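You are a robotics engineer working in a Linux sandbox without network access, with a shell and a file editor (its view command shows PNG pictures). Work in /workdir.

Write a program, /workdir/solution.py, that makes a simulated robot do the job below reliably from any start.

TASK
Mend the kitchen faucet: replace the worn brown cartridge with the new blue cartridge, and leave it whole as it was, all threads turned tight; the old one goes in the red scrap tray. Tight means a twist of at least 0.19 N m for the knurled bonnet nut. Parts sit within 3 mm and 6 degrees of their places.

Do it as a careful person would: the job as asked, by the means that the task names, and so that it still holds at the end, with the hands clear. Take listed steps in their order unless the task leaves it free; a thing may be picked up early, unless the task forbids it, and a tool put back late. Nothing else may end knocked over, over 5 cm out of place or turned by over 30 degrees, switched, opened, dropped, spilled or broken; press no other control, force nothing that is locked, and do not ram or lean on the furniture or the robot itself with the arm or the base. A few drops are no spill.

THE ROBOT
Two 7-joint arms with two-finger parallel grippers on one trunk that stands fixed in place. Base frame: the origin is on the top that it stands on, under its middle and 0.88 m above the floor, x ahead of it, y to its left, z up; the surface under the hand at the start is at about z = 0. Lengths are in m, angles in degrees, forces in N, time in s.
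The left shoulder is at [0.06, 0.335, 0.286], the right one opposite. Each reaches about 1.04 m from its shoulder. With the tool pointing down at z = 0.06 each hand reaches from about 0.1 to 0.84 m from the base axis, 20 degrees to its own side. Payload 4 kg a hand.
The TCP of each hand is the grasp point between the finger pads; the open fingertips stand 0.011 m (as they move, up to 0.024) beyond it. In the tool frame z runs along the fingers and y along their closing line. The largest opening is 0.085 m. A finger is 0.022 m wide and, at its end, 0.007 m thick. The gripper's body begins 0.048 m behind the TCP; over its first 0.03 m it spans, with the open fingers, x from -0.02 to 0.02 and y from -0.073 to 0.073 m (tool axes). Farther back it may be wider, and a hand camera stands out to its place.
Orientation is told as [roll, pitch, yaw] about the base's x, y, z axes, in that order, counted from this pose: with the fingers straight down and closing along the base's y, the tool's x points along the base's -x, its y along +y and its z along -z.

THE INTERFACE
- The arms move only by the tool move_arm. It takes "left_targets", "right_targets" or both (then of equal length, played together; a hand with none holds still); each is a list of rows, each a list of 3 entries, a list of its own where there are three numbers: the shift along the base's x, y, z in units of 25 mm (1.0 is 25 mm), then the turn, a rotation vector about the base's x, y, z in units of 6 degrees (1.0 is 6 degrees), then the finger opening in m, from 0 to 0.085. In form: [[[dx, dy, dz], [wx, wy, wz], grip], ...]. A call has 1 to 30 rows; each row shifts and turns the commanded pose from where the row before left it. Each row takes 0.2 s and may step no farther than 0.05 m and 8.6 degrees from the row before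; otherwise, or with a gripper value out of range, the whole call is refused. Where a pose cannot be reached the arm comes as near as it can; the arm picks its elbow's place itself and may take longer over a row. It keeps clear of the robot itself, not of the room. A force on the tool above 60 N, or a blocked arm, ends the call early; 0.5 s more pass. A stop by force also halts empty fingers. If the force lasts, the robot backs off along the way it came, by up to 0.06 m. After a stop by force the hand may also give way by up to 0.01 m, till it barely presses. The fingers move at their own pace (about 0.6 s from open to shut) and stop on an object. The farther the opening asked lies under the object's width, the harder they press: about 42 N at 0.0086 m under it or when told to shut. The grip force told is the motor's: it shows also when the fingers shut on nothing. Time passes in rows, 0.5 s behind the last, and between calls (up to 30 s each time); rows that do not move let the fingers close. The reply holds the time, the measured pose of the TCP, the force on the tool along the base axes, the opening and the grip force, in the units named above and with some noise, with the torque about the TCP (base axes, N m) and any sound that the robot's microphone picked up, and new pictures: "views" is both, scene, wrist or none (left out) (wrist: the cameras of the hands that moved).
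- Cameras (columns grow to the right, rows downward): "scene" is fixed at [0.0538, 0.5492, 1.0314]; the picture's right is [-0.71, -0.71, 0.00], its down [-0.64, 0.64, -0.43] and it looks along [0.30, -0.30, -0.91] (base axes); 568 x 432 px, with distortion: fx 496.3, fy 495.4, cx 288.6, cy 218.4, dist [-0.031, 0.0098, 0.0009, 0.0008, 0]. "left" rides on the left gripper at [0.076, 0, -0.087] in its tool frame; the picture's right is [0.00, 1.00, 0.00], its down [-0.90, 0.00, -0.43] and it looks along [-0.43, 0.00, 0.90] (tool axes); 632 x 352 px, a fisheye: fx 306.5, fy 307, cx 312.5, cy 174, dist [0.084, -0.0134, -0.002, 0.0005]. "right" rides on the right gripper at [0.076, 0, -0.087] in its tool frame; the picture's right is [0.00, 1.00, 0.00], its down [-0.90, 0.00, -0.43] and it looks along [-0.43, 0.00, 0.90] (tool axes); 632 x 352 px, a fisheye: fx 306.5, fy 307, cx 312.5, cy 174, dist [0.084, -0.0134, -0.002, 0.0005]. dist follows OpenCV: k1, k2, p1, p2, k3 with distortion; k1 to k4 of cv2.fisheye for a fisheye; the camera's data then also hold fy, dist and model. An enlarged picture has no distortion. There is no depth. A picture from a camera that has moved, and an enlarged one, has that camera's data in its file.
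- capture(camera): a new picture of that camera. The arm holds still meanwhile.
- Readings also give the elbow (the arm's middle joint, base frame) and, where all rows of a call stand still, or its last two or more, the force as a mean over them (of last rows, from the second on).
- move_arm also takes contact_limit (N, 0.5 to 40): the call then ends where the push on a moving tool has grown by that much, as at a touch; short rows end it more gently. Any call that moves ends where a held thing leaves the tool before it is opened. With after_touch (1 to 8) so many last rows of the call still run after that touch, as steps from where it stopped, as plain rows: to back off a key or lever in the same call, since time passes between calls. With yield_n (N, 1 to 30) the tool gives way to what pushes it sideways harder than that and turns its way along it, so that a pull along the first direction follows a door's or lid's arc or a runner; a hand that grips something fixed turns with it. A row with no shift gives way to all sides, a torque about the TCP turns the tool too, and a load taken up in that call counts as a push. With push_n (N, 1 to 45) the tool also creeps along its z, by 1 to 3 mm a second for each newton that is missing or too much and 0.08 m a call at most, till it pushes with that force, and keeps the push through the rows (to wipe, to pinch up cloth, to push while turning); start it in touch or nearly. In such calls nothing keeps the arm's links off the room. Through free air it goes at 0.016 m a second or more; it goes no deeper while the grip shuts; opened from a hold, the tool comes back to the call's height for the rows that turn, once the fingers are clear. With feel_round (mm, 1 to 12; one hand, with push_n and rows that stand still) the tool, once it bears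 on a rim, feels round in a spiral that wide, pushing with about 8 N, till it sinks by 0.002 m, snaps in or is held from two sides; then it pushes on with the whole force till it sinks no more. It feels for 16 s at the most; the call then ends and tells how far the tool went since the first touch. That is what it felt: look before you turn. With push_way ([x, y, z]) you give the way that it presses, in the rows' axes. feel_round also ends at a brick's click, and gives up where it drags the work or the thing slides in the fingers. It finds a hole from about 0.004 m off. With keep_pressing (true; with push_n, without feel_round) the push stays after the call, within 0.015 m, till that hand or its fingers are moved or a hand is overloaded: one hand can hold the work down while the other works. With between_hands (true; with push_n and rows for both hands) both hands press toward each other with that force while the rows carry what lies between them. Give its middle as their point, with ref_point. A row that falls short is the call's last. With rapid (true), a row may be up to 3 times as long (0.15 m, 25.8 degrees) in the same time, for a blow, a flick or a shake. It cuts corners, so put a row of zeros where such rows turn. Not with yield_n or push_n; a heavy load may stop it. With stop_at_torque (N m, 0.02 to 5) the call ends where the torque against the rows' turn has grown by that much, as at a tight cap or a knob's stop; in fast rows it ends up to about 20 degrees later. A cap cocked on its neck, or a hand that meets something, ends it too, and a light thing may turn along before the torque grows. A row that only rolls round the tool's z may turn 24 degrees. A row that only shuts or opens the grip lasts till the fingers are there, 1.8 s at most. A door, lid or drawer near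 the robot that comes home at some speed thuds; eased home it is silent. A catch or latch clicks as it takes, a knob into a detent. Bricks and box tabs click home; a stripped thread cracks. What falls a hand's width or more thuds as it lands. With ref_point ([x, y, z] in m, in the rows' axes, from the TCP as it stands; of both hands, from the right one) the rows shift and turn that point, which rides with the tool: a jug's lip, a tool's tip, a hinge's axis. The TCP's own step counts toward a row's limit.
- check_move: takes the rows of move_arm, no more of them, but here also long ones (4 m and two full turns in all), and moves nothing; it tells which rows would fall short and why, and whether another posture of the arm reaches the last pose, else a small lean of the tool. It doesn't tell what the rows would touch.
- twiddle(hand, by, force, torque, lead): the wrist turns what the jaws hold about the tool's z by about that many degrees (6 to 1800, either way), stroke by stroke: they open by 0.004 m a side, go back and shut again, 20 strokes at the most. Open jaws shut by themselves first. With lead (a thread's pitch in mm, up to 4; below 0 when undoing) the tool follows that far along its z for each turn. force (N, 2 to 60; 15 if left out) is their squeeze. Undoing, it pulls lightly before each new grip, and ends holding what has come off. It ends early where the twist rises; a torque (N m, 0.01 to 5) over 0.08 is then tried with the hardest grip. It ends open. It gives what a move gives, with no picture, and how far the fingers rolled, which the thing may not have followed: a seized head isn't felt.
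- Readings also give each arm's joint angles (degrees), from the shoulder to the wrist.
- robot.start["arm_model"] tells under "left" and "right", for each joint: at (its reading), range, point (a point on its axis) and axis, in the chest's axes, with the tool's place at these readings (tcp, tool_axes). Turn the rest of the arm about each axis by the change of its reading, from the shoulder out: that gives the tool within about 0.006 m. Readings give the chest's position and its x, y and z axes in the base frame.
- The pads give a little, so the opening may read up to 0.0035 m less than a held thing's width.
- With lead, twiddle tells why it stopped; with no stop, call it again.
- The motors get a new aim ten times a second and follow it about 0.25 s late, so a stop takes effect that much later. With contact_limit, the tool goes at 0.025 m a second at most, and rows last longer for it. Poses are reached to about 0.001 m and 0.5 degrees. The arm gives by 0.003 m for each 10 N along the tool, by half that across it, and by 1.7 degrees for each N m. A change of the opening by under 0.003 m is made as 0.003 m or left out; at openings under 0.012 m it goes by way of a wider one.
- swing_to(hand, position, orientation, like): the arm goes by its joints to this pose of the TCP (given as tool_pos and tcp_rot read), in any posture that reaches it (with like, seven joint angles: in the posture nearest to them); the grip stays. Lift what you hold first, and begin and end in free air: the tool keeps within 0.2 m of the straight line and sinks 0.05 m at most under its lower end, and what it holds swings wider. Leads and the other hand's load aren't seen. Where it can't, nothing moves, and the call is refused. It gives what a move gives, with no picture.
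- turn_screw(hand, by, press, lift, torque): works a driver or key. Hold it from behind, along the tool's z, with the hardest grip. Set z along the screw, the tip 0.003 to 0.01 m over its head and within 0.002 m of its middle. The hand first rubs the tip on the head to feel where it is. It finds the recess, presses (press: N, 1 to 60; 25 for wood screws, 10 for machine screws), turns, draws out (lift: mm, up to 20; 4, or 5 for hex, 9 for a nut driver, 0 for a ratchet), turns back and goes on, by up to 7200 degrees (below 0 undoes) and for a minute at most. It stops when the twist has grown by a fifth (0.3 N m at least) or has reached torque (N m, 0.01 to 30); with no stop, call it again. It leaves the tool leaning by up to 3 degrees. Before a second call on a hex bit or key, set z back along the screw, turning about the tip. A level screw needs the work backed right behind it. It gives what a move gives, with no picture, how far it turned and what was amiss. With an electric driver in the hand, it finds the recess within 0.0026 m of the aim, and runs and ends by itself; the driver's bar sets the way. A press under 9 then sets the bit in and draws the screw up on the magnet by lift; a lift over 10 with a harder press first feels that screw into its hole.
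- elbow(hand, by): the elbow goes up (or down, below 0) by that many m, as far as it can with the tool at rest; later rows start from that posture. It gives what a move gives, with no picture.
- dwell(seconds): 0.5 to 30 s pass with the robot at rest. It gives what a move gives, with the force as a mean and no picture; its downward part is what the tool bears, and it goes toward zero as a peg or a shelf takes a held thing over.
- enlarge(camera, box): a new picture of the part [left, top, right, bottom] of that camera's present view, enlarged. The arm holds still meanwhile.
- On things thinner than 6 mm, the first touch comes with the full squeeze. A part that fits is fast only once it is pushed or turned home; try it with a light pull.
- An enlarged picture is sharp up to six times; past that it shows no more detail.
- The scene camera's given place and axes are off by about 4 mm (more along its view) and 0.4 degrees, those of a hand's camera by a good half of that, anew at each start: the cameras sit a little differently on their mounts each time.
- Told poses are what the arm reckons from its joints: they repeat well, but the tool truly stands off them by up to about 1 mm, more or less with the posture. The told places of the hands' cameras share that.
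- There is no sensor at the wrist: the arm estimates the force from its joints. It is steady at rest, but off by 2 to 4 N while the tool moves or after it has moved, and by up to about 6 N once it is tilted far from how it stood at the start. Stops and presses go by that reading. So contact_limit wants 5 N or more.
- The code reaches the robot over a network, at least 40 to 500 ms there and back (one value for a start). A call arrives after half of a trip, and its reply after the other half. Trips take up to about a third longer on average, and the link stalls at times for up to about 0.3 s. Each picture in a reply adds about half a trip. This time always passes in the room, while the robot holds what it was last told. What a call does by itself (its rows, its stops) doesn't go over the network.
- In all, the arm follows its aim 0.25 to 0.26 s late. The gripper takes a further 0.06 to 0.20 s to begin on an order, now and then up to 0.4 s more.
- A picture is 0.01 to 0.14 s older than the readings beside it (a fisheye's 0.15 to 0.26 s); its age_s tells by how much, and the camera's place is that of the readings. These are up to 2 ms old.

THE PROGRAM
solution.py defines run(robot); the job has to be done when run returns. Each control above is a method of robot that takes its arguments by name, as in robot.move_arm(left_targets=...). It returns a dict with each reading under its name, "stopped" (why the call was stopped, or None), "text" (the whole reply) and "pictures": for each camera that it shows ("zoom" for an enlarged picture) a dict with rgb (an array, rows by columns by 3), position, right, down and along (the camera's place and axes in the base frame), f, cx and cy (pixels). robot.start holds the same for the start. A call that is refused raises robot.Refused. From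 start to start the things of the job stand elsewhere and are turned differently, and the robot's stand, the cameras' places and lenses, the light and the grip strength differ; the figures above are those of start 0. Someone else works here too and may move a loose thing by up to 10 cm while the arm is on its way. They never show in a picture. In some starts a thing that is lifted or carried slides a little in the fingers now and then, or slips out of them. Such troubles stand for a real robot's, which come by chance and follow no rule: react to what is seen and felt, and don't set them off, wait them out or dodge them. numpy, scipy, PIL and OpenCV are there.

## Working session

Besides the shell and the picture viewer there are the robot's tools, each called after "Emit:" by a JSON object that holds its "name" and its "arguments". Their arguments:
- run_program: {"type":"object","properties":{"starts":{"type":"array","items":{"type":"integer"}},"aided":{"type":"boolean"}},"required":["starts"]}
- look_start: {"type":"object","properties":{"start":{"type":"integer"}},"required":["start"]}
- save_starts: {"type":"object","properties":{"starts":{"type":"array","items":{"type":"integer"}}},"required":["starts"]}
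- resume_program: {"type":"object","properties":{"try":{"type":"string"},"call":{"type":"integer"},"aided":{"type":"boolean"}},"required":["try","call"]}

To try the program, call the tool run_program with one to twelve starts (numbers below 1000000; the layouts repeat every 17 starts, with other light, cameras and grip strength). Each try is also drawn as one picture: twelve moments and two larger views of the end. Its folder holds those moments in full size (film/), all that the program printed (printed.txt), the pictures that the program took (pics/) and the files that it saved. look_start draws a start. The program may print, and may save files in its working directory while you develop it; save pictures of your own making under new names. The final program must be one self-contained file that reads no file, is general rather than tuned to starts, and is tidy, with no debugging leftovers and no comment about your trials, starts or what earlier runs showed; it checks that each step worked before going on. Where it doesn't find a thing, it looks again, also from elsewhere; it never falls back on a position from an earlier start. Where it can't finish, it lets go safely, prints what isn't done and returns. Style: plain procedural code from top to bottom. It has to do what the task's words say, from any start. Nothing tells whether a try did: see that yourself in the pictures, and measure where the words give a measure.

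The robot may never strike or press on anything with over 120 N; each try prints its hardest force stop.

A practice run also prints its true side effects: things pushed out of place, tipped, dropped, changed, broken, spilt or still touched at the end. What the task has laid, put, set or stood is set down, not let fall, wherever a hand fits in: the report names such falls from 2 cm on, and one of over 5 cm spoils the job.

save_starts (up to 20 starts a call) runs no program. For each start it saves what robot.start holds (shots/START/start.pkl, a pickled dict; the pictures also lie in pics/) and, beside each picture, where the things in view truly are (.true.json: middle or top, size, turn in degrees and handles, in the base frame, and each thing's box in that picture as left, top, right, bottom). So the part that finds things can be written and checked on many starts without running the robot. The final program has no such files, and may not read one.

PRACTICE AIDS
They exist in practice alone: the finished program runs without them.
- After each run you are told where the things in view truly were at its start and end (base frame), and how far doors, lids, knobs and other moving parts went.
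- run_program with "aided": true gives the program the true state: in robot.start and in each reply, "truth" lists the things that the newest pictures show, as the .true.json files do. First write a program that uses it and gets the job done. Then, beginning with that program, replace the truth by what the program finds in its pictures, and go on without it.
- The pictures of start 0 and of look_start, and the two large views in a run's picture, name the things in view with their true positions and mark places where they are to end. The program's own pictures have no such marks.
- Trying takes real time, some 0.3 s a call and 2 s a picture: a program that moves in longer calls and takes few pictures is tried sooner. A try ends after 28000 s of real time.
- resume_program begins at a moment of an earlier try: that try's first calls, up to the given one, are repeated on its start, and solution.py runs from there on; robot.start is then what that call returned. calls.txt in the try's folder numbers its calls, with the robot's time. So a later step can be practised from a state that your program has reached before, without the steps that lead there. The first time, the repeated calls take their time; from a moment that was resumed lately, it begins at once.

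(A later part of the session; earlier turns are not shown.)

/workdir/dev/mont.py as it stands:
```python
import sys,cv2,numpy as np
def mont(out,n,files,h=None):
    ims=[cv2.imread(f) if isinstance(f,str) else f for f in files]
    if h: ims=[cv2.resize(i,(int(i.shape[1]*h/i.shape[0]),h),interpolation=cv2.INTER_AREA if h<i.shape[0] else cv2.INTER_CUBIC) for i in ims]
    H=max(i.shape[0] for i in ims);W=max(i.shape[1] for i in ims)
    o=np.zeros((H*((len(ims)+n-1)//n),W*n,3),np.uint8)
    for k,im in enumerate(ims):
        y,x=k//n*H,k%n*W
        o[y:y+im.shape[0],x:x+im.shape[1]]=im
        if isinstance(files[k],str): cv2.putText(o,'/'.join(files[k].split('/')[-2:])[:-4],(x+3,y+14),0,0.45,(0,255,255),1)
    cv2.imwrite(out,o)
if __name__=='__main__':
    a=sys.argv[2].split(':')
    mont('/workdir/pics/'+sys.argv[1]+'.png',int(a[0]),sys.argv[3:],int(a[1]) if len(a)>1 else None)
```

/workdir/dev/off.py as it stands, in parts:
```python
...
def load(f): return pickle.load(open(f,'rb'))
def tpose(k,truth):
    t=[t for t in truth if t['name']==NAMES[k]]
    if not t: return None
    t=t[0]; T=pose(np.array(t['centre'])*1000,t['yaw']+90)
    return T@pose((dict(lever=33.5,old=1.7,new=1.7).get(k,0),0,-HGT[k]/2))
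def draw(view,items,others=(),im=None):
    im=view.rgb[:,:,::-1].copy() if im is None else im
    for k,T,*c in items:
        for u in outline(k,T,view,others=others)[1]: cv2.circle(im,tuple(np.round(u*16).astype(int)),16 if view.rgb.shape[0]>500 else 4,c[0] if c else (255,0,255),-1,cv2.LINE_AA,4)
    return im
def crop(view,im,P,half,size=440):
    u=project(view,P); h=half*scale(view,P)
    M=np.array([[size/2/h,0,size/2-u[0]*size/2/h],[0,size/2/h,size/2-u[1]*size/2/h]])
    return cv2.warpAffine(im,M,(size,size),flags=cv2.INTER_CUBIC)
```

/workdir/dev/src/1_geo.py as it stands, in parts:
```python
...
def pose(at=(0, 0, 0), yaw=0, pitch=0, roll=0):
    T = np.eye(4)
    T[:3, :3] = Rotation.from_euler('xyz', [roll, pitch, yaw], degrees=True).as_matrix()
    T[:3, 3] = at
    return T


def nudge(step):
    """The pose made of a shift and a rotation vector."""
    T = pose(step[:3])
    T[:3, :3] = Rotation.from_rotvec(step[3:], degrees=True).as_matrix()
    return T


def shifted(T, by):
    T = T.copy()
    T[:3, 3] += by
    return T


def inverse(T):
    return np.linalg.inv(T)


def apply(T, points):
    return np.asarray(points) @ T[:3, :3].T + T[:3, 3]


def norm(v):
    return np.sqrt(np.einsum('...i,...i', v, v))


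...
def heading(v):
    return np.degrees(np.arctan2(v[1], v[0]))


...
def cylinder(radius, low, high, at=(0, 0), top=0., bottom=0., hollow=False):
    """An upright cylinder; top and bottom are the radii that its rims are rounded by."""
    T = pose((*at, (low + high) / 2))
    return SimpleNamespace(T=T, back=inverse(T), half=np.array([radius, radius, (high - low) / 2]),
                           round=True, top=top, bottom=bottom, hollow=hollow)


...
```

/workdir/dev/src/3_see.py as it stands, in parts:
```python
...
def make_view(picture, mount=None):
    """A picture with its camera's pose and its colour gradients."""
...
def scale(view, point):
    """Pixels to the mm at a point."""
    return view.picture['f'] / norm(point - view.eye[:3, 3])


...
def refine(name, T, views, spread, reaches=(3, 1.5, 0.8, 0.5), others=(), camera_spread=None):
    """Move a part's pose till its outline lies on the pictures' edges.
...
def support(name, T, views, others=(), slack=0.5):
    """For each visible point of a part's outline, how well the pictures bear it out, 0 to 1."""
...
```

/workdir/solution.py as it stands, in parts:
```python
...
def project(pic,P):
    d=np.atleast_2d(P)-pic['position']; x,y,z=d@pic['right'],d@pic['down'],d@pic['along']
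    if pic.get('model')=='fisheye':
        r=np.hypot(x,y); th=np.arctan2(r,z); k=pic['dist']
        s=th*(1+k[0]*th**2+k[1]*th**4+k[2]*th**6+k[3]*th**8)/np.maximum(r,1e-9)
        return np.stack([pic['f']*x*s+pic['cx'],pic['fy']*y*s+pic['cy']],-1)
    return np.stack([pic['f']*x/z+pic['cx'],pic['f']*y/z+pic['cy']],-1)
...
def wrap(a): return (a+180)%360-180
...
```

```bash
cd /workdir/dev; cat > src/4_arm.py <<'EOF'
# ---------------------------------------------------------------- the arm

def tell(reply):
    S.reading = reply
    return reply


def read(what):
    return S.reading[f'{S.hand}_{what}']


def opening():
    return 1000 * read('width')


def hand_pose():
    """The hand's frame: at the TCP, x toward the camera, y along the closing line, z up the arm."""
    roll, pitch, yaw = read('tcp_rot')
    return pose(np.multiply(read('tool_pos'), 1000), yaw, pitch, roll) @ pose(yaw=180)


def angles(T):
    return Rotation.from_matrix(T[:3, :3]).as_euler('xyz', degrees=True)[::-1]


def play(steps, still=2, **options):
    """Move by steps of shift and turn, then stand still; returns why it was stopped, if it was."""
    rows = [[(np.array(step[:3]) / 25).tolist(), (np.array(step[3:]) / 6).tolist(), S.grip / 1000]
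            for step in [*steps, *np.zeros((still, 6))]]
    for first in range(0, len(rows), 30):
        stopped = tell(S.robot.move_arm(**{f'{S.hand}_targets': rows[first:first + 30]}, **options))['stopped']
        if stopped:
            return stopped
    return None


def steps_through(poses, stride=25):
    steps, last = [], hand_pose()
    for T in poses:
        shift = T[:3, 3] - last[:3, 3]
        turn = Rotation.from_matrix(T[:3, :3] @ last[:3, :3].T).as_rotvec(degrees=True)
        count = int(max(norm(shift) / stride, norm(turn) / 8.2)) + 1
        steps += [np.r_[shift, turn] / count] * count
        last = T
    return steps


def off_by(T):
    """How far the hand is from a pose, a degree counting as a mm."""
    change = inverse(T) @ hand_pose()
    return max(norm(change[:3, 3]), np.degrees(Rotation.from_matrix(change[:3, :3]).magnitude()))


def fingers(width):
    S.grip = float(np.clip(width, 0, 85))
    play([], still=1)


EOF
cat > e6.py <<'EOF'
def wrapyaw(goal):
    sh=np.array([60,335,0]); here=hand_pose()
    b0,b1=heading(here[:3,3]-sh),heading(goal[:3,3]-sh)
    return wrap(angles(goal)[0]-b1)-wrap(angles(here)[0]-b0)+wrap(b1-b0)
def fly(goal,z=240):
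    here=hand_pose(); y0=angles(here)[0]; d=wrapyaw(goal)
    a=np.r_[here[:2,3],z]; b=np.r_[goal[:2,3],z]; n=int(max(abs(d)/8,norm(a-b)/25))+1
    ps=[shifted(here,(0,0,z-here[2,3]))]+[pose(a+(b-a)*t,y0+d*t) for t in np.linspace(0,1,n+1)]+[shifted(goal,(0,0,z-goal[2,3])),goal]
    st=play(steps_through(ps)); 
    if st or off_by(goal)>3: print('SHORT',st,off_by(goal))
import pickle,sys
N=[0]
def shot(tag,P=None,half=50):
    N[0]+=1
    if P is None: r=S.robot.capture(camera=S.hand)
    else:
        v=SimpleNamespace(picture=dict(f=306.5,fy=307,cx=312.5,cy=174,dist=[0.084,-0.0134,-0.002,0.0005],model='fisheye'),eye=hand_pose()@CAM)
        u=project(v,P); h=min(175,max(53,half*scale(v,P))); u=np.clip(u,h,np.array([631,351])-h)
        r=S.robot.enlarge(camera=S.hand,box=[int(x) for x in (*(u-h),*(u+h))])
    p=list(r['pictures'].values())[0]; name='%03d_%s'%(N[0],tag)
    cv2.imwrite(name+'.png',p['rgb'][:,:,::-1]); pickle.dump(dict(pic=p,truth=r.get('truth'),hand=hand_pose(),w=opening()),open(name+'.pkl','wb'))
    print(name,S.reading['clock'],read('joint angles'),read('elbow'))
CAM=np.eye(4); CAM[:3]=np.transpose([[0,-1,0],[-.902,0,.431],[-.431,0,-.902],[76,0,87]])
def run(robot):
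    out=sys.stdout; sys.stdout=open('log.txt','w')
    S.robot=robot; S.hand='left'; S.grip=85; tell(robot.start)
    B=pose((362.6,348.3,0),-7)
    def look(P,yaw,pitch,dist,tag,half=50,el=False):
        P=apply(B,P); T=pose((0,0,0),yaw-7,pitch); C=T@CAM
        T=shifted(T,P-dist*C[:3,2]-C[:3,3]); fly(T,max(230,T[2,3]))
        if el: t=S.reading['clock']; r=tell(robot.elbow(hand='left',by=0.3)); print('elbow',r['clock']-t,r['text'][-200:],off_by(T)); play([],still=2)
        shot(tag,P if half else None,half)
    look((0,0,100),0,0,170,'body',45); tell(robot.dwell(seconds=1)); shot('body',apply(B,(0,0,100)),45)
    look((0,0,100),0,0,170,'body',45,True)
    for y in (-100,100): look((0,0,100),y,0,170,'body',45); look((0,0,100),y,0,170,'body',45,True)
    look((-50,0,70),90,40,260,'spout',110); look((-50,0,70),-90,40,260,'spout',110)
    for k,P,half in (('dome',(40,190,45),45),('nut',(-60,190,40),45),('ring',(-90,280,20),35),('lever',(10,290,35),65),('new',(59.5,-156,55),50),('old',(-11,-290,55),50)):
        for y,p in ((0,0),(-100,0),(100,0),(90 if P[1]>0 else -90,35)): look(P,y,p,190,k,half,y==0)
    look((0,0,17),0,-10,400,'wide',0); look((0,200,17),0,-10,380,'wide',0); look((0,-200,17),0,-10,380,'wide',0)
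    look((0,0,17),90,10,400,'wide',0); look((0,0,17),-90,10,400,'wide',0);look((0,300,17),-90,0,380,'wide',0); look((0,-300,17),90,0,380,'wide',0)
    sys.stdout.close(); sys.stdout=out
EOF
cat src/*.py e6.py > ../solution.py; grep -n -i "tray" ../runs/008_start2/log.txt | head -3; python3 -c "
import json; print(json.load(open('/workdir/shots/2/pics/000_scene.true.json')))" | cut -c1-3500
```

```text
{'time_s': 0.0, 'things': [{'name': 'new blue cartridge', 'centre': [0.403, 0.186, 0.053], 'size': [0.035, 0.038, 0.076], 'yaw': 49.0, 'tilt': 0, 'foot_top_z': [0.015, 0.091], 'box': [289, 239, 309, 273]}, {'name': 'dome cover', 'centre': [0.363, 0.348, 0.112], 'size': [0.056, 0.056, 0.049], 'yaw': -97.0, 'tilt': 0, 'foot_top_z': [0.087, 0.136], 'box': [257, 274, 295, 319]}, {'name': 'lever handle', 'centre': [0.329, 0.352, 0.155], 'size': [0.038, 0.105, 0.035], 'yaw': -97.0, 'tilt': 0, 'foot_top_z': [0.138, 0.173], 'box': [263, 258, 330, 288]}, {'name': 'red scrap tray', 'top': [0.319, 0.061, 0.019], 'size': [0.096, 0.126], 'yaw': -97.0}, {'name': 'outlet tester', 'centre': [0.567, 0.07, 0.377], 'size': [0.036, 0.034, 0.06], 'yaw': -97.0, 'tilt': 90, 'foot_top_z': [0.36, 0.394], 'box': [222, 31, 264, 60]}, {'name': 'moisture meter', 'centre': [0.644, 0.525, 0.373], 'size': [0.141, 0.055, 0.026], 'yaw': 173.0, 'tilt': 0, 'foot_top_z': [0.36, 0.386], 'box': [-2, 124, 44, 173]}, {'name': 'voltage pen', 'centre': [0.636, 0.425, 0.37], 'size': [0.145, 0.022, 0.02], 'yaw': 173.0, 'tilt': 0, 'foot_top_z': [0.36, 0.38], 'box': [23, 98, 103, 133]}, {'name': 'tape measure', 'centre': [0.582, -0.062, 0.38], 'size': [0.072, 0.068, 0.04], 'yaw': -117.0, 'tilt': 0, 'foot_top_z': [0.36, 0.4], 'box': [251, 9, 301, 39]}, {'name': 'sander switch', 'centre': [0.495, 0.003, 0.108], 'handles':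 [[0.492, 0.005, 0.108]], 'moves': 'turns', 'axis': [0.0, 0.0, 1.0], 'pivot': [0.504, -0.003, 0.108], 'now': -25.0, 'shut_open': [-25.0, 25.0], 'box': [295, 169, 301, 177]}, {'name': 'laser measure', 'centre': [0.627, 0.325, 0.374], 'size': [0.115, 0.05, 0.028], 'yaw': 173.0, 'tilt': 0, 'foot_top_z': [0.36, 0.388], 'box': [80, 76, 89, 90]}, {'name': 'voltage pen button', 'centre': [0.683, 0.419, 0.383], 'handles': [[0.683, 0.419, 0.385]], 'moves': 'slides', 'axis': [0.0, 0.0, -1.0], 'now': -0.0, 'shut_open': [0.0, 0.003], 'box': [33, 97, 45, 104]}, {'name': 'stud finder', 'centre': [0.664, 0.643, 0.376], 'size': [0.15, 0.066, 0.032], 'yaw': 173.0, 'tilt': 0, 'foot_top_z': [0.36, 0.392]}, {'name': 'carpenters pencil', 'centre': [0.564, -0.171, 0.364], 'size': [0.17, 0.014, 0.007], 'yaw': 176.0, 'tilt': 0, 'foot_top_z': [0.36, 0.367], 'box': [295, 16, 329, 26]}, {'name': 'laser measure button', 'centre': [0.643, 0.323, 0.391], 'handles': [[0.643, 0.323, 0.393]], 'moves': 'slides', 'axis': [0.0, 0.0, -1.0], 'now': -0.0, 'shut_open': [0.0, 0.003]}, {'name': 'line laser', 'centre': [0.612, 0.196, 0.408], 'size': [0.084, 0.074, 0.095], 'yaw': 173.0, 'tilt': 0, 'foot_top_z': [0.36, 0.455], 'box': [156, 8, 216, 75]}, {'name': 'orbital sander', 'centre': [0.537, -0.016, 0.078], 'size': [0.135, 0.122, 0.116], 'yaw': 83.0, 'tilt': 90, 'foot_top_z': [0.017, 0.139], 'handles': [[0.538, -0.007, 0.1]], 'box': [253, 147, 308, 218]}]}
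```

Emit:
{"name": "resume_program", "arguments": {"try": "008_start2", "call": 108, "aided": true}}

```text
start 2: the program ran to its end; ended at 513 s after 113 calls; force stops 0; side effects: none; picture: runs/010_start2/film.png
truly, at the start (base frame, m): new blue cartridge middle [0.403, 0.186, 0.053], turned 49.0 degrees; dome cover middle [0.363, 0.348, 0.112], turned -97.0 degrees; lever handle middle [0.329, 0.352, 0.155], turned -97.0 degrees; red scrap tray top [0.319, 0.061, 0.019], turned -97.0 degrees; outlet tester middle [0.567, 0.07, 0.377], turned -97.0 degrees; moisture meter middle [0.644, 0.525, 0.373], turned 173.0 degrees; voltage pen middle [0.636, 0.425, 0.37], turned 173.0 degrees; tape measure middle [0.582, -0.062, 0.38], turned -117.0 degrees; sander switch middle [0.495, 0.003, 0.108], turned to -25.0 degrees (shut -25.0, open 25.0); laser measure middle [0.627, 0.325, 0.374], turned 173.0 degrees; voltage pen button middle [0.683, 0.419, 0.383], slid to -0.0 (shut 0.0, open 0.003); stud finder middle [0.664, 0.643, 0.376], turned 173.0 degrees; carpenters pencil middle [0.564, -0.171, 0.364], turned 176.0 degrees; laser measure button middle [0.643, 0.323, 0.391], slid to -0.0 (shut 0.0, open 0.003); line laser middle [0.612, 0.196, 0.408], turned 173.0 degrees; orbital sander middle [0.537, -0.016, 0.078], turned 83.0 degrees
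truly, at the end (base frame, m): new blue cartridge middle [0.403, 0.186, 0.053], turned 49.0 degrees; dome cover middle [0.427, 0.531, 0.042], turned -97.0 degrees; knurled bonnet nut middle [0.327, 0.543, 0.038], turned -97.0 degrees; worn brown cartridge middle [0.316, 0.062, 0.057], turned -96.0 degrees; red scrap tray top [0.319, 0.061, 0.019], turned -97.0 degrees; outlet tester middle [0.567, 0.07, 0.377], turned -97.0 degrees; red scrap tray middle [0.319, 0.061, 0.029], turned -97.0 degrees; sander switch middle [0.495, 0.003, 0.108], turned to -25.0 degrees (shut -25.0, open 25.0); line laser middle [0.612, 0.196, 0.408], turned 173.0 degrees; faucet body middle [0.315, 0.353, 0.058], turned -97.0 degrees; orbital sander middle [0.537, -0.016, 0.078], turned 83.0 degrees; tape measure middle [0.582, -0.062, 0.38], turned -117.0 degrees; faucet job board middle [0.353, 0.349, 0.015], turned -97.0 degrees; line laser switch middle [0.622, 0.195, 0.463], turned to -25.0 degrees (shut -25.0, open 25.0); laser measure middle [0.627, 0.325, 0.374], turned 173.0 degrees; sanding pad middle [0.538, -0.007, 0.007], turned to -0.0 degrees (shut 0.0, open 360.0)
truly, parts that move: sander switch turns from -25 (shut) to 25 (open) degrees: -25 at the start, -25 to -25 on the way, -25 at the end; voltage pen button slides from 0 (shut) to 3 (open) mm: -0 at the start, -0 to -0 on the way, -0 at the end; laser measure button slides from 0 (shut) to 3 (open) mm: -0 at the start, -0 to -0 on the way, -0 at the end; sanding pad turns from 0 (shut) to 360 (open) degrees: -0 at the start, -0 to -0 on the way, -0 at the end; sander battery gauge button slides from 0 (shut) to 2 (open) mm: -0 at the start, -0 to -0 on the way, -0 at the end; staple gun lever turns from 0 (shut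) to 24 (open) degrees: -0 at the start, -0 to -0 on the way, -0 at the end; sander battery release button slides from 0 (shut) to 3 (open) mm: -0 at the start, -0 to -0 on the way, -0 at the end; line laser switch turns from -25 (shut) to 25 (open) degrees: -25 at the start, -25 to -25 on the way, -25 at the end
```

```bash
cd /workdir/dev; cat ../runs/010_start2/log.txt | cut -c1-200 | head -70; python3 - <<'EOF'
exec(open('/workdir/dev/off.py').read())
R='/workdir/runs/010_start2/'
B=pose((362.6,348.3,0),-7)
seen={}
for f in sorted(glob.glob(R+'0*.pkl')):
    for t in load(f)['truth']: seen[t['name']]=t
for n,t in seen.items():
    if 'size' in t: print(n,apply(inverse(B),np.array(t.get('centre',t.get('top')))*1000).round(),np.array(t['size'])*1000,wrap(t['yaw']+7),t.get('tilt'),t.get('foot_top_z'))
# top-down mosaics
ims=[]
for f in sorted(glob.glob(R+'*wide.pkl'))[:5]:
    v=make_view(load(f)['pic'],nudge([1.19,-1.78,-2.34,-.16,.11,.06]))
    ims.append(cv2.resize(v.rgb[:,:,::-1],None,fx=1.5,fy=1.5))
mont('/workdir/pics/a.png',2,ims+sorted(glob.glob(R+'*spout.png'))[:1])
EOF
```

```text
001_body 244.4 [6.1, 10.9, 11.2, 124.5, -2.8, 45.0, 13.7] [0.1412, 0.3271, 0.699]
002_body 246.1 [6.1, 10.9, 11.2, 124.5, -2.8, 45.0, 13.7] [0.1412, 0.3271, 0.699]
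elbow 0.8000000000000114 _joint angles: [10.3, -5.3, 41.3, 89.7, 3.6, 94.1, 128.6]
right_elbow: [0.0269, -0.343, 0.705]
chest position: [-0.0001, 0.0001, 0.2856]
chest axes: [[1.0, 0.0, 0.0], [0.0, 1.0, 0.0], [0.0, 0.0, 1.0]] 0.619401551029986
003_body 250.8 [5.6, 10.6, 10.9, 124.8, -2.7, 44.8, 13.9] [0.139, 0.328, 0.6991]
004_body 256.0 [-0.9, 11.4, 3.5, 123.6, -0.9, 45.3, 112.3] [0.143, 0.337, 0.698]
elbow 0.9000000000000341 _joint angles: [10.3, -5.3, 41.3, 89.7, 3.6, 94.1, 128.6]
right_elbow: [0.0269, -0.343, 0.705]
chest position: [-0.0001, 0.0001, 0.2856]
chest axes: [[1.0, 0.0, 0.0], [0.0, 1.0, 0.0], [0.0, 0.0, 1.0]] 0.3162277298936526
005_body 260.7 [1.4, 11.1, 6.5, 124.0, -1.7, 45.1, 113.5] [0.142, 0.333, 0.6991]
006_body 269.1 [11.3, 11.2, 16.9, 124.3, -4.6, 45.2, -84.6] [0.1431, 0.3192, 0.698]
elbow 0.8999999999999773 _joint angles: [10.3, -5.3, 41.3, 89.7, 3.6, 94.1, 128.6]
right_elbow: [0.0269, -0.343, 0.705]
chest position: [-0.0001, 0.0001, 0.2856]
chest axes: [[1.0, 0.0, 0.0], [0.0, 1.0, 0.0], [0.0, 0.0, 1.0]] 0.42735397329546565
007_body 273.8 [11.2, 11.1, 16.9, 124.3, -4.5, 45.3, -84.5] [0.1419, 0.3191, 0.6977]
008_spout 278.5 [-31.6, 36.7, 27.0, 104.0, -30.7, 84.0, -9.1] [0.2729, 0.468, 0.622]
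009_spout 288.2 [50.1, 27.5, -4.6, 119.1, 29.6, 68.8, 22.5] [0.1879, 0.1849, 0.6591]
elbow 1.2000000000000455 _joint angles: [10.3, -5.3, 41.3, 89.7, 3.6, 94.1, 128.6]
right_elbow: [0.0269, -0.343, 0.705]
chest position: [-0.0001, 0.0001, 0.2856]
chest axes: [[1.0, 0.0, 0.0], [0.0, 1.0, 0.0], [0.0, 0.0, 1.0]] 0.5608476162762732
010_dome 297.0 [-13.4, 28.6, 21.4, 106.9, -13.5, 47.0, 48.9] [0.256, 0.383, 0.6539]
011_dome 303.1 [-28.2, 26.8, 0.7, 108.2, -0.6, 44.8, 136.1] [0.225, 0.424, 0.661]
012_dome 312.2 [-2.7, 31.3, 39.5, 107.8, -25.7, 49.9, -38.2] [0.281, 0.3469, 0.643]
013_dome 316.9 [-32.4, 53.7, 29.6, 75.2, -36.8, 92.0, -13.9] [0.345, 0.5179, 0.532]
elbow 0.7999999999999545 _joint angles: [10.3, -5.3, 41.3, 89.7, 3.6, 94.1, 128.6]
right_elbow: [0.0269, -0.343, 0.705]
chest position: [-0.0001, 0.0001, 0.2856]
chest axes: [[1.0, 0.0, 0.0], [0.0, 1.0, 0.0], [0.0, 0.0, 1.0]] 0.8881795481079233
014_nut 325.4 [-20.4, 21.4, 23.4, 121.0, -13.2, 40.1, 59.3] [0.2038, 0.39, 0.677]
015_nut 331.4 [-30.4, 19.9, 10.0, 122.4, -5.2, 38.0, 151.4] [0.1819, 0.408, 0.681]
016_nut 340.6 [-12.9, 22.7, 34.8, 121.8, -19.4, 41.0, -32.7] [0.2201, 0.373, 0.6729]
017_nut 345.3 [-39.1, 49.0, 30.1, 88.0, -31.2, 86.0, -3.0] [0.304, 0.5369, 0.56]
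elbow 0.9000000000000341 _joint angles: [10.3, -5.3, 41.3, 89.7, 3.6, 94.1, 128.6]
right_elbow: [0.0269, -0.343, 0.705]
chest position: [-0.0001, 0.0001, 0.2856]
chest axes: [[1.0, 0.0, 0.0], [0.0, 1.0, 0.0], [0.0, 0.0, 1.0]] 0.6640247864603266
018_ring 354.5 [-36.4, 28.8, 19.5, 112.9, -14.1, 40.6, 71.5] [0.2211, 0.4559, 0.654]
019_ring 361.0 [-48.0, 27.3, 4.0, 114.2, -2.6, 38.7, 160.2] [0.1851, 0.477, 0.6599]
020_ring 370.6 [-25.2, 31.8, 37.6, 113.1, -27.4, 44.1, -13.7] [0.261, 0.4321, 0.641]
021_ring 375.6 [-47.8, 58.2, 31.3, 71.0, -31.0, 93.9, -0.2] [0.2971, 0.5998, 0.5051]
elbow 0.7999999999999545 _joint angles: [10.2, -5.3, 41.3, 89.7, 3.6, 94.1, 128.6]
right_elbow: [0.0269, -0.343, 0.705]
chest position: [-0.0001, 0.0001, 0.2856]
chest axes: [[1.0, 0.0, 0.0], [0.0, 1.0, 0.0], [0.0, 0.0, 1.0]] 1.3983297326964652
022_lever 384.9 [-29.9, 34.0, 16.7, 98.2, -12.1, 49.8, 58.4] [0.2619, 0.4532, 0.6341]
023_lever 390.9 [-43.6, 32.4, -3.8, 100.2, 2.5, 47.4, 145.9] [0.219, 0.489, 0.6409]
024_lever 400.2 [-17.8, 37.1, 37.8, 99.2, -27.9, 53.3, -25.8] [0.3029, 0.415, 0.6189]
025_lever 405.0 [-43.8, 62.5, 28.3, 55.2, -35.0, 101.6, -13.6] [0.3259, 0.5941, 0.4772]
elbow 0.7999999999999545 _joint angles: [10.2, -5.3, 41.2, 89.7, 3.6, 94.1, 128.6]
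right_elbow: [0.0269, -0.343, 0.705]
chest position: [-0.0001, 0.0001, 0.2856]
chest axes: [[1.0, 0.0, 0.0], [0.0, 1.0, 0.0], [0.0, 0.0, 1.0]] 0.4049229490109975
026_new 415.9 [28.8, 22.2, 8.6, 114.1, -4.8, 44.1, -10.6] [0.203, 0.2578, 0.675]
027_new 421.5 [18.6, 22.0, -6.5, 114.7, 3.6, 43.4, 80.1] [0.2109, 0.2851, 0.6759]
028_new 430.4 [39.1, 22.0, 23.2, 116.1, -12.4, 44.2, -101.6] [0.1881, 0.2341, 0.675]
029_new 439.8 [46.8, 40.7, -4.5, 96.7, 29.0, 71.2, 29.4] [0.2521, 0.1338, 0.605]
elbow 0.9000000000000341 _joint angles: [10.2, -5.3, 41.2, 89.7, 3.6, 94.1, 128.6]
right_elbow: [0.0269, -0.343, 0.705]
chest position: [-0.0001, 0.0001, 0.2856]
chest axes: [[1.0, 0.0, 0.0], [0.0, 1.0, 0.0], [0.0, 0.0, 1.0]] 0.5957239689599858
030_old 448.1 [46.5, 22.1, 1.2, 114.1, -0.7, 43.8, -37.5] [0.1732, 0.2189, 0.6762]
031_old 453.7 [36.2, 22.8, -14.1, 114.2, 7.9, 43.9, 51.9] [0.1941, 0.239, 0.6738]
032_old 462.4 [57.6, 21.4, 15.8, 116.0, -8.3, 43.7, -129.5] [0.148, 0.202, 0.677]
033_old 471.9 [58.6, 47.5, -11.5, 82.6, 24.1, 83.9, 18.0] [0.2259, 0.0689, 0.571]
034_wide 479.6 [6.9, -0.6, 10.6, 108.8, -1.9, 61.9, 11.4] [0.058, 0.3359, 0.7071]
new blue cartridge [  60. -156.   53.] [35. 38. 76.] 56.0 0 [0.015, 0.091]
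pressure ring [-90. 279.  21.] [37. 37.  8.] -89.0 0 [0.017, 0.025]
dome cover [ 42. 189.  42.] [56. 56. 49.] -90.0 0 [0.017, 0.066]
knurled bonnet nut [-59. 189.  38.] [50. 50. 42.] -90.0 0 [0.017, 0.059]
lever handle [  7. 289.  35.] [ 38. 105.  35.] -89.0 0 [0.017, 0.052]
worn brown cartridge [ -11. -290.   57.] [35. 38. 76.] -89.0 0 [0.019, 0.095]
red scrap tray [  -8. -290.   29.] [110. 140.  28.] -90.0 0 [0.015, 0.043]
faucet body [-48.  -1.  58.] [200. 196.  86.] -90.0 0 [0.015, 0.101]
faucet job board [-10.  -0.  15.] [720. 260.  29.] -90.0 0 [0.0, 0.029]
faucet leaflet [245.  25. 133.] [420. 193. 265.] -90.0 0 [0.0, 0.265]
laser measure [265.   9. 374.] [115.  50.  28.] -180.0 0 [0.36, 0.388]
voltage pen [262. 109. 370.] [145.  22.  20.] -180.0 0 [0.36, 0.38]
line laser [ 266. -121.  408.] [84. 74. 95.] -180.0 0 [0.36, 0.455]
moisture meter [258. 210. 373.] [141.  55.  26.] -180.0 0 [0.36, 0.386]
toe kick panel [-88. 507.   8.] [260. 110.  16.] -90.0 0 [0.0, 0.016]
orbital sander [ 217. -340.   78.] [135. 122. 116.] 90.0 90 [0.017, 0.139]
outlet tester [ 237. -251.  377.] [36. 34. 60.] -90.0 90 [0.36, 0.394]
charged battery [ 68. 588.  26.] [115.  74.  52.] 177.0 180 [0.0, 0.052]
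carpenters pencil [ 263. -491.  364.] [170.  14.   7.] -177.0 0 [0.36, 0.367]
glue block [-80. 727.  18.] [70. 35. 35.] -85.0 0 [0.0, 0.035]
sander battery [ 294. -328.   83.] [115.  74.  52.] 90.0 90 [0.046, 0.12]
filled panel [ -41. -513.   10.] [280. 200.  19.] -87.0 0 [0.0, 0.019]
staple gun [ 231. -550.   58.] [175.  30. 115.] -170.0 0 [0.0, 0.115]
```

View /workdir/pics/a.png

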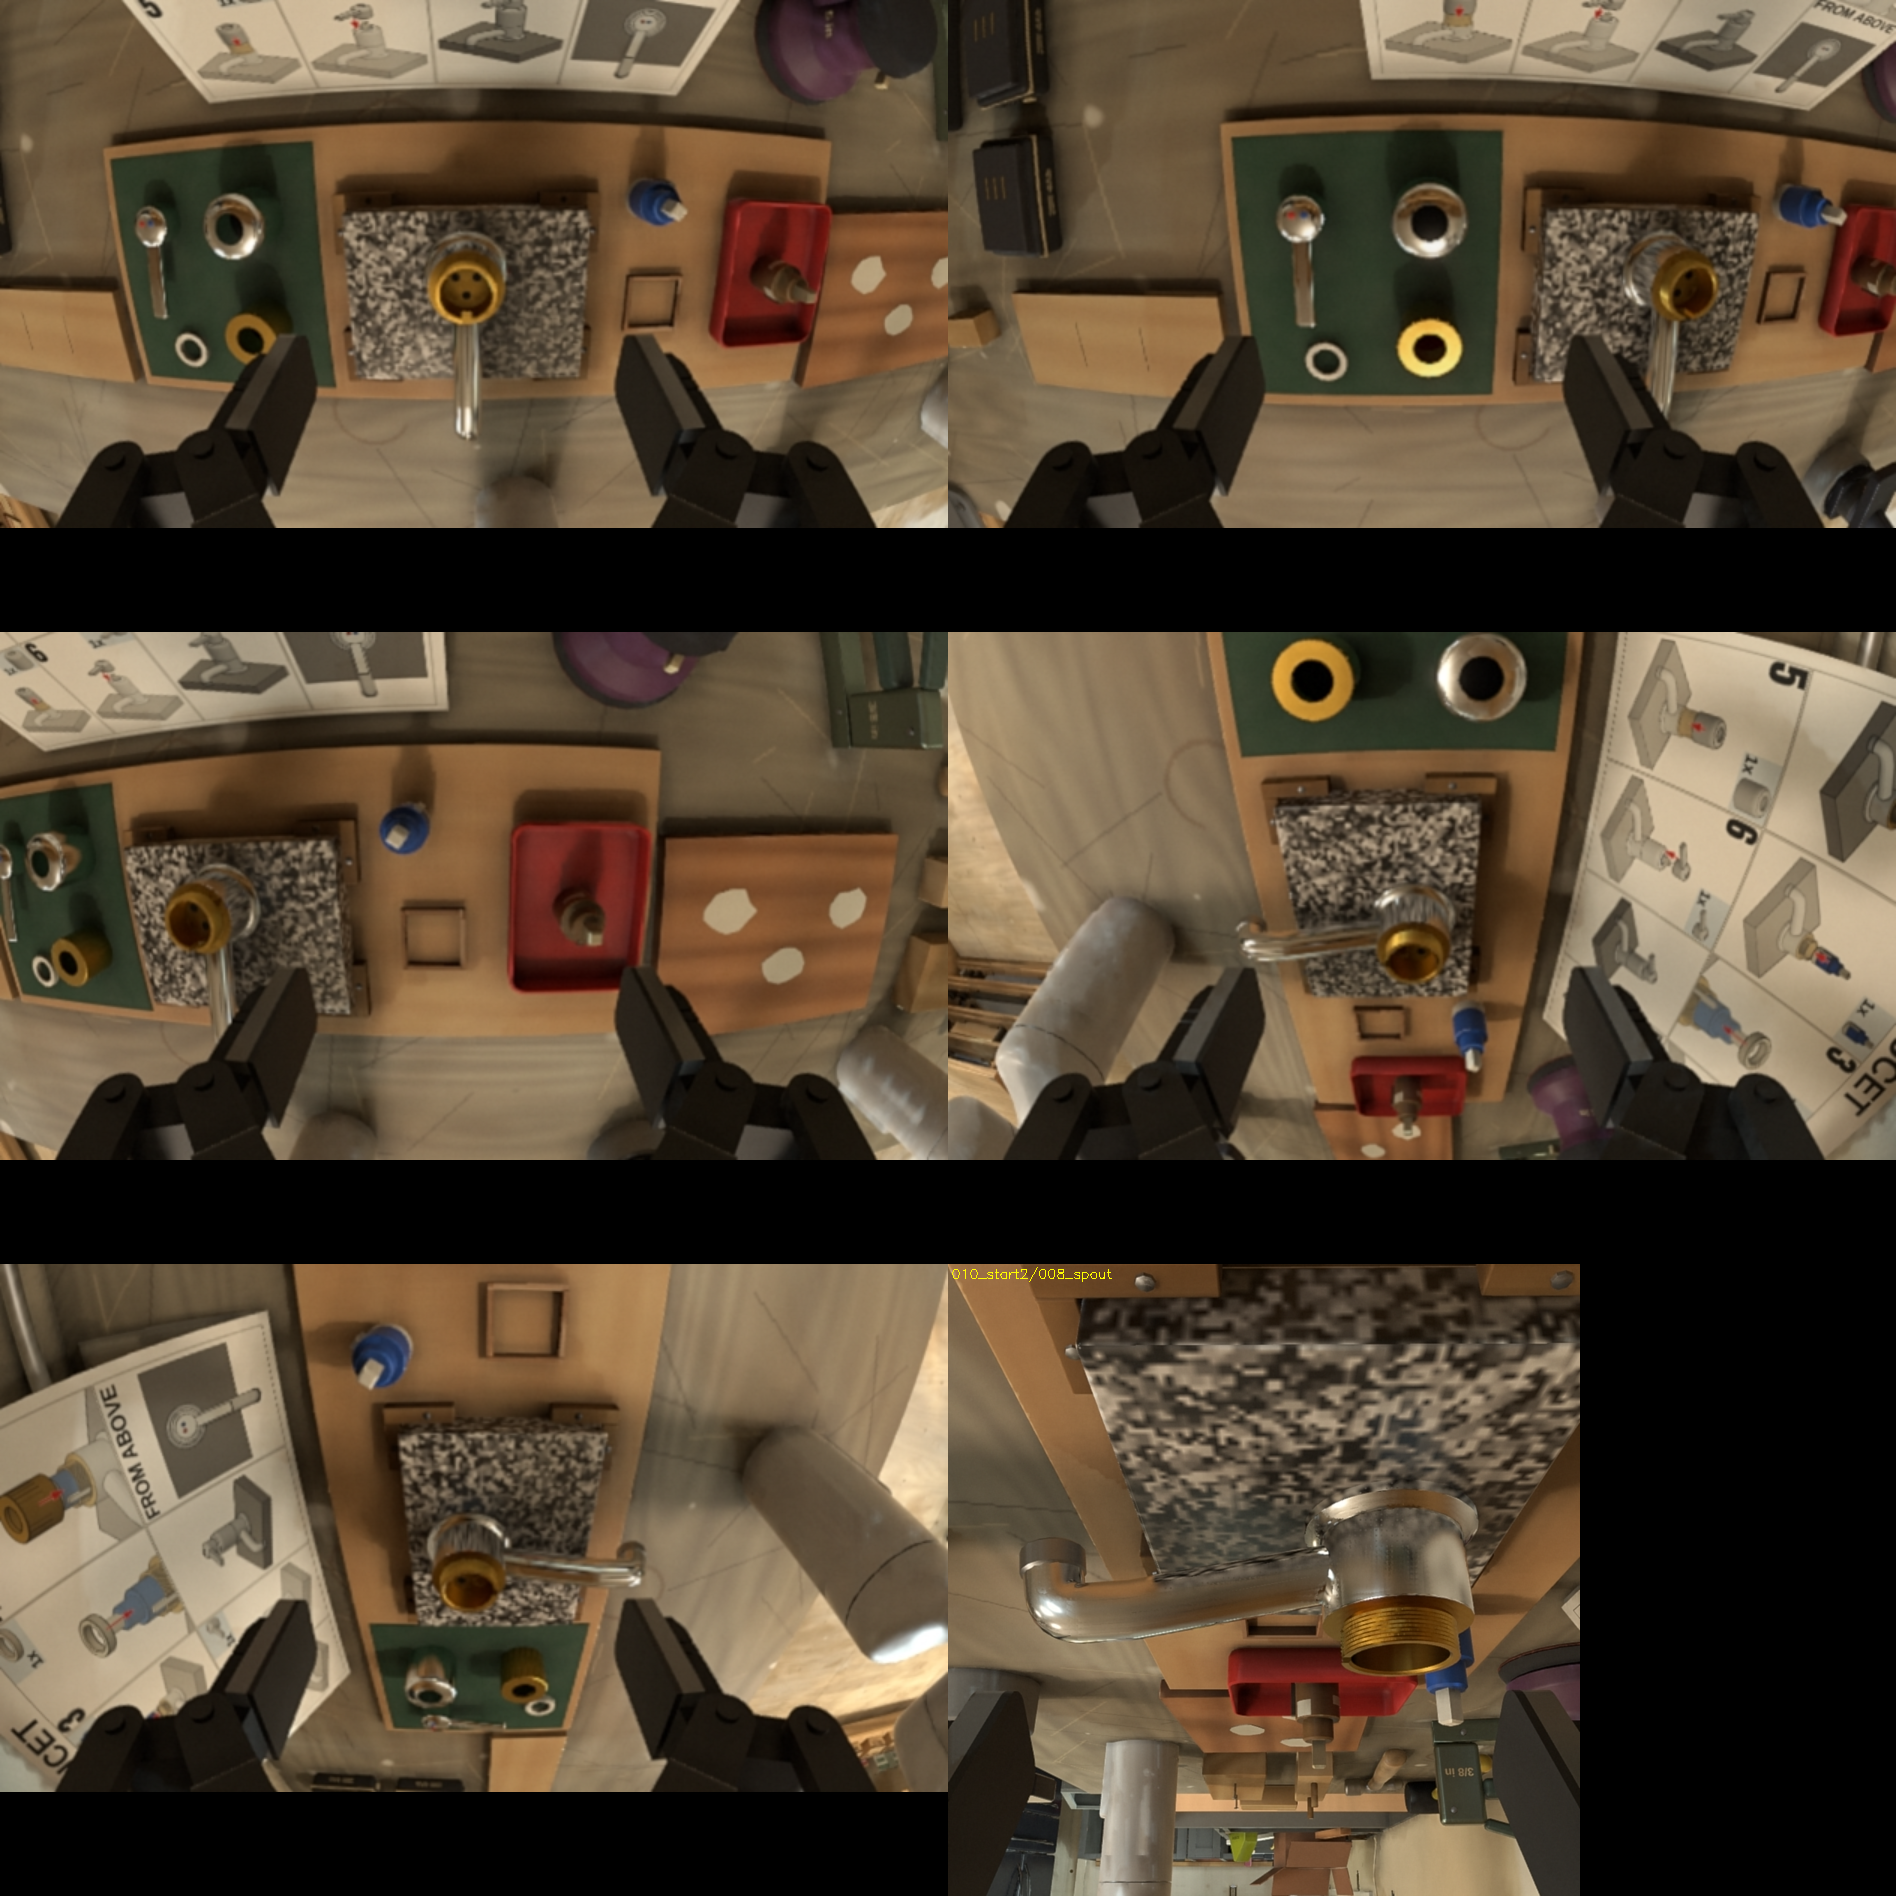

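```bash
cd /workdir/dev; cat > t3.py <<'EOF'
exec(open('/workdir/dev/off.py').read())
R='/workdir/runs/010_start2/'
S.mount=nudge([1.19,-1.78,-2.34,-.16,.11,.06])
def shapes(k,p):
    p=SimpleNamespace(**p)
    if k=='new': return [cylinder(17.5,0,p.band),cylinder(17.5,p.band,p.z1),cylinder(p.r1,30,p.z2),cylinder(p.rn,p.z2,p.z3),cylinder(p.r3,45,p.z4),box((-p.s,p.s),(-p.s,p.s),(p.z4,p.z5)),box((-p.s2,p.s2),(-p.s2,p.s2),(70,76)),box((-p.rib,-17.3),(-p.ribw,p.ribw),(p.rz0,p.rz1))]
    if k=='nut': return [cylinder(p.R,0,p.z1),cylinder(p.r1,30,42),cylinder(p.bore,0,p.zi,hollow=True),cylinder(p.hole,p.zi,42,hollow=True)]
    if k=='dome': return [cylinder(28,0,p.z1,top=p.f),cylinder(p.r2,30,49),cylinder(p.bore,0,p.zi,top=4,hollow=True),cylinder(p.hole,p.zi,49,hollow=True)]
    if k=='ring': return [cylinder(p.R,0,8),cylinder(p.r,0,8,hollow=True)]
    if k=='lever': return [cylinder(19,0,p.z1,top=p.f),box((-p.L,-16),(-p.w,p.w),(p.za-p.t,p.za+p.t),pitch=p.pitch,fillet=p.fa),cylinder(p.rd,20,p.zd,at=(p.dx,p.dy)),cylinder(p.rd,20,p.zd,at=(p.dx,-p.dy)),box((-p.s,p.s),(-p.s,p.s),(0,12),hollow=True)]
P=dict(new=dict(band=10,z1=39,r1=16.5,z2=40,rn=12,z3=54.5,r3=10.5,z4=56,s=5,z5=74,s2=4,rib=21,ribw=2.75,rz0=10,rz1=35),
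 nut=dict(R=25,z1=41.2,r1=24.2,bore=22,zi=37,hole=13.5),dome=dict(z1=47,f=6,r2=13.6,bore=26,zi=46,hole=13.5),ring=dict(R=18.5,r=12.5),
 lever=dict(z1=25.5,f=3,L=86,w=7.5,za=25.5,t=4,pitch=8,fa=1.5,rd=3,zd=28,dx=4,dy=5,s=5.3))
def setshape(k):
    PARTS[k].shape=shapes(k,P[k]); WIRES.clear()
for k in P: setshape(k)
G={}
for k in P:
    D=[load(f) for f in sorted(glob.glob(R+'*_%s.pkl'%k))]
    T=tpose(k,D[0]['truth']); T[2,3]=15 if k=='new' else 17
    G[k]=[T,[d['pic'] for d in D]]
if __name__=='__main__':
  for k in ('ring','nut','new','dome','lever'):
    S.mount=nudge([1.19,-1.78,-2.34,-.16,.11,.06])
    V=[make_view(p,S.mount) for p in G[k][1]]
    T=refine(k,G[k][0],V,[2,2,0,0,0,2 if k in('new','lever') else 0],reaches=(3,2,1.5,1,1,.8,.5,.5),camera_spread=[2.5,2.5,2.5,.25,.25,.25])
    print(k,S.mount[:3,3],Rotation.from_matrix(S.mount[:3,:3]).as_rotvec(degrees=True),(inverse(G[k][0])@T)[:3,3],[round(support(k,T,[v]).mean(),2) for v in V],
      [(inverse(T)@refine(k,T,[v],[2,2,0,0,0,0]))[:2,3].round(2).tolist() for v in V])
EOF
python3 t3.py
```

```text
ring [ 0.98 -0.76 -2.07] [-0.06  0.1   0.06] [-0.17  1.19 -0.  ] [np.float64(0.91), np.float64(0.91), np.float64(0.91), np.float64(0.83)] [[-0.01, -0.06], [0.04, 0.05], [0.02, -0.01], [-0.15, 0.2]]
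nut [ 0.9  -0.93 -0.6 ] [ 0.04  0.12 -0.01] [-0.4   0.63  0.  ] [np.float64(0.86), np.float64(0.89), np.float64(0.91), np.float64(0.88)] [[0.22, 0.02], [-0.11, 0.09], [-0.03, -0.07], [-0.15, -0.16]]
new [ 1.1   0.03 -1.52] [0.27 0.02 0.01] [ 0.28 -0.83 -0.  ] [np.float64(0.79), np.float64(0.81), np.float64(0.78), np.float64(0.71)] [[0.01, -0.08], [0.02, -0.08], [-0.13, 0.11], [-0.18, 0.39]]
dome [ 1.18 -2.16 -1.66] [-0.34  0.05  0.04] [-0.36  1.12  0.  ] [np.float64(0.79), np.float64(0.76), np.float64(0.78), np.float64(0.67)] [[0.08, 0.01], [-0.06, 0.02], [-0.02, 0.0], [-0.02, -0.59]]
lever [ 1.11 -2.59 -3.61] [-0.4   0.13  0.05] [0.05 0.29 0.  ] [np.float64(0.82), np.float64(0.84), np.float64(0.77), np.float64(0.72)] [[0.1, -0.04], [-0.01, 0.0], [-0.13, 0.34], [0.17, -0.43]]
```

```bash
cd /workdir/dev; cat > t4.py <<'EOF'
__name__='x'
exec(open('/workdir/dev/t3.py').read())
from scipy.optimize import minimize
m=np.array([1,-1,-1.5,-.05,.1,.03]); S.mount=nudge(m)
groups=[]
for k in P: groups.append([k,G[k][0],[make_view(p) for p in G[k][1]],[2,2,0,0,0,2 if k in('new','lever') else 0]])
R9='/workdir/runs/009_start2/'
def grp(*ns):
    D=[load(glob.glob(R9+'%03d*.pkl'%n)[0]) for n in ns]; return [make_view(d['pic']) for d in D]
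groups[0][2]+=grp(3,4); groups[4][2]+=grp(1,2)
groups.append(['nut',pose((306,556,42),83,90)@pose((0,0,-21)),grp(7,8,9),[2,2,2,2,2,0]])
groups.append(['dome',pose((431,541,45),83,90)@pose((0,0,-24.5)),grp(12,13,14),[2,2,2,2,2,0]])
groups.append(['lever',pose((372,681,31),182,176)@pose((33.5,0,-17.5)),grp(17,18,19),[3,3,3,4,4,4]])
for g in groups:
    for v in g[2]: v.raw=v.eye.copy()
def setm(m):
    for g in groups:
        for v in g[2]: v.eye=v.raw@nudge(m)
setm(m)
for g in groups[5:]:
    k=g[0]; c=pose((0,0,PARTS[k].height/2)); cands=[g[1]]
    if k!='lever': cands.append(g[1]@c@pose(pitch=180)@inverse(c))
    else: cands=[pose((372,681,31),y,p)@pose((33.5,0,-17.5)) for y in (182,2,-2,178,92,-88) for p in (176,184)]
    cands=[refine(k,T,g[2],g[3],reaches=(5,3,2,1,.5)) for T in cands]; sc=[support(k,T,g[2]).mean() for T in cands]; print(k,np.round(sc,2)); g[1]=cands[int(np.argmax(sc))]
    print(g[1])
def sc(g,slack=.35): 
    s=support(g[0],g[1],g[2],slack=slack); return s.mean()
for it in range(4):
    for g in groups: g[1]=refine(g[0],g[1],g[2],g[3],reaches=(2,1,.6,.4) if it==0 else (.6,.4))
    for i,st in list(enumerate([.2,.2,.3,.05,.05,.05]))+[(6,1)]:
        d=np.eye(6)[i]*st if i<6 else np.array([0,.4,0,.12,0,0])
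        def ev(mm):
            setm(mm); return sum(sc([g[0],refine(g[0],g[1],g[2],g[3],reaches=(.6,)),g[2]]) for g in groups)
        vals=[ev(m+d*j) for j in (-1,0,1)]; m=m+d*(np.argmax(vals)-1); setm(m)
    for g in groups: g[1]=refine(g[0],g[1],g[2],g[3],reaches=(.6,.4))
    for k in P:
        for key in P[k]:
            x0=P[k][key]; st=(0.4,0.2,0.1,0.1)[it]*(2 if key in('f','rz1','rz0','zi','pitch') else 1); vals=[]
            for j in (-2,-1,0,1,2):
                P[k][key]=x0+j*st; setshape(k); vals.append(sum(sc(g) for g in groups if g[0]==k)-1e-4*abs(j))
            P[k][key]=round(x0+(np.argmax(vals)-2)*st,2); setshape(k)
    print(it,m,[round(float(sc(g)),2) for g in groups],flush=True)
    for k in P: print('  ',k,{a:float(b) for a,b in P[k].items()})
pickle.dump((P,m,[(g[0],g[1]) for g in groups]),open('/tmp/shape.pkl','wb'))
ims=[]
for gi,vi in ((0,3),(0,5),(1,3),(5,0),(5,1),(2,0),(2,3),(6,0),(6,1),(4,1),(4,4),(7,0)):
    g=groups[gi]; v=g[2][vi]; ims.append(crop(v,draw(v,[(g[0],g[1])]),apply(g[1],(0,0,PARTS[g[0]].height/2)),42,480))
mont('/workdir/pics/a.png',4,ims)
EOF
time python3 t4.py
```

```text
nut [0.83 0.66]
[[  0.    -0.99   0.12 303.51]
 [  0.     0.12   0.99 536.66]
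 [ -1.    -0.     0.    41.87]
 [  0.     0.     0.     1.  ]]
dome [0.67 0.42]
[[ -0.    -0.99   0.12 427.65]
 [ -0.01   0.12   0.99 517.04]
 [ -1.     0.    -0.01  44.79]
 [  0.     0.     0.     1.  ]]
lever [0.8  0.8  0.24 0.27 0.28 0.27 0.81 0.8  0.1  0.16 0.11 0.13]
[[  1.     0.05  -0.07 406.06]
 [  0.05  -1.    -0.   683.08]
 [ -0.07   0.    -1.    45.4 ]
 [  0.     0.     0.     1.  ]]
0 [ 1.   -1.2  -1.2  -0.05  0.1   0.03] [0.71, 0.81, 0.71, 0.74, 0.67, 0.76, 0.59, 0.75]
   new {'band': 10.8, 'z1': 38.6, 'r1': 16.9, 'z2': 39.6, 'rn': 12.0, 'z3': 54.1, 'r3': 10.5, 'z4': 55.6, 's': 5.0, 'z5': 74.0, 's2': 4.0, 'rib': 21.0, 'ribw': 3.15, 'rz0': 10.8, 'rz1': 35.8}
   nut {'R': 25.0, 'z1': 41.2, 'r1': 24.2, 'bore': 22.0, 'zi': 37.8, 'hole': 13.5}
   dome {'z1': 47.8, 'f': 6.0, 'r2': 13.6, 'bore': 26.0, 'zi': 46.0, 'hole': 13.5}
   ring {'R': 18.1, 'r': 13.3}
   lever {'z1': 25.1, 'f': 3.0, 'L': 85.2, 'w': 7.5, 'za': 25.5, 't': 3.6, 'pitch': 8.0, 'fa': 1.5, 'rd': 3.0, 'zd': 28.4, 'dx': 4.0, 'dy': 5.0, 's': 4.9}
1 [ 1.   -1.2  -0.9  -0.05  0.1   0.03] [0.76, 0.85, 0.73, 0.75, 0.67, 0.76, 0.63, 0.79]
   new {'band': 11.2, 'z1': 38.6, 'r1': 16.7, 'z2': 39.4, 'rn': 12.0, 'z3': 53.9, 'r3': 10.5, 'z4': 55.4, 's': 5.0, 'z5': 74.0, 's2': 3.8, 'rib': 20.8, 'ribw': 3.15, 'rz0': 10.0, 'rz1': 35.4}
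   nut {'R': 25.0, 'z1': 41.2, 'r1': 24.4, 'bore': 22.2, 'zi': 37.4, 'hole': 13.5}
   dome {'z1': 48.2, 'f': 6.0, 'r2': 13.4, 'bore': 25.8, 'zi': 45.6, 'hole': 13.5}
   ring {'R': 18.1, 'r': 13.3}
   lever {'z1': 24.9, 'f': 3.0, 'L': 85.0, 'w': 7.5, 'za': 25.5, 't': 3.6, 'pitch': 8.0, 'fa': 1.7, 'rd': 3.0, 'zd': 28.4, 'dx': 4.0, 'dy': 5.0, 's': 4.7}
2 [ 1.   -1.2  -0.9  -0.05  0.1   0.08] [0.78, 0.86, 0.75, 0.76, 0.68, 0.77, 0.63, 0.78]
   new {'band': 11.4, 'z1': 38.5, 'r1': 16.7, 'z2': 39.4, 'rn': 12.0, 'z3': 53.9, 'r3': 10.5, 'z4': 55.4, 's': 5.1, 'z5': 74.0, 's2': 3.8, 'rib': 20.8, 'ribw': 3.15, 'rz0': 10.2, 'rz1': 35.4}
   nut {'R': 25.0, 'z1': 41.2, 'r1': 24.3, 'bore': 22.2, 'zi': 37.4, 'hole': 13.4}
   dome {'z1': 48.3, 'f': 6.2, 'r2': 13.4, 'bore': 25.8, 'zi': 45.6, 'hole': 13.4}
   ring {'R': 18.2, 'r': 13.4}
   lever {'z1': 25.0, 'f': 3.0, 'L': 85.2, 'w': 7.5, 'za': 25.6, 't': 3.6, 'pitch': 8.2, 'fa': 1.7, 'rd': 3.0, 'zd': 28.4, 'dx': 4.0, 'dy': 5.0, 's': 4.6}
3 [ 1.   -1.2  -0.9  -0.05  0.1   0.03] [0.78, 0.86, 0.76, 0.76, 0.68, 0.77, 0.63, 0.78]
   new {'band': 11.4, 'z1': 38.5, 'r1': 16.7, 'z2': 39.5, 'rn': 12.0, 'z3': 53.9, 'r3': 10.5, 'z4': 55.5, 's': 5.1, 'z5': 74.1, 's2': 3.8, 'rib': 20.8, 'ribw': 3.15, 'rz0': 10.2, 'rz1': 35.4}
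   nut {'R': 25.0, 'z1': 41.2, 'r1': 24.3, 'bore': 22.2, 'zi': 37.6, 'hole': 13.4}
   dome {'z1': 48.4, 'f': 6.4, 'r2': 13.4, 'bore': 25.8, 'zi': 45.8, 'hole': 13.4}
   ring {'R': 18.2, 'r': 13.4}
   lever {'z1': 25.0, 'f': 3.2, 'L': 85.3, 'w': 7.5, 'za': 25.6, 't': 3.6, 'pitch': 8.2, 'fa': 1.7, 'rd': 2.9, 'zd': 28.4, 'dx': 4.0, 'dy': 5.0, 's': 4.6}
real	0m44.919s
user	0m44.868s
sys	0m0.256s
```

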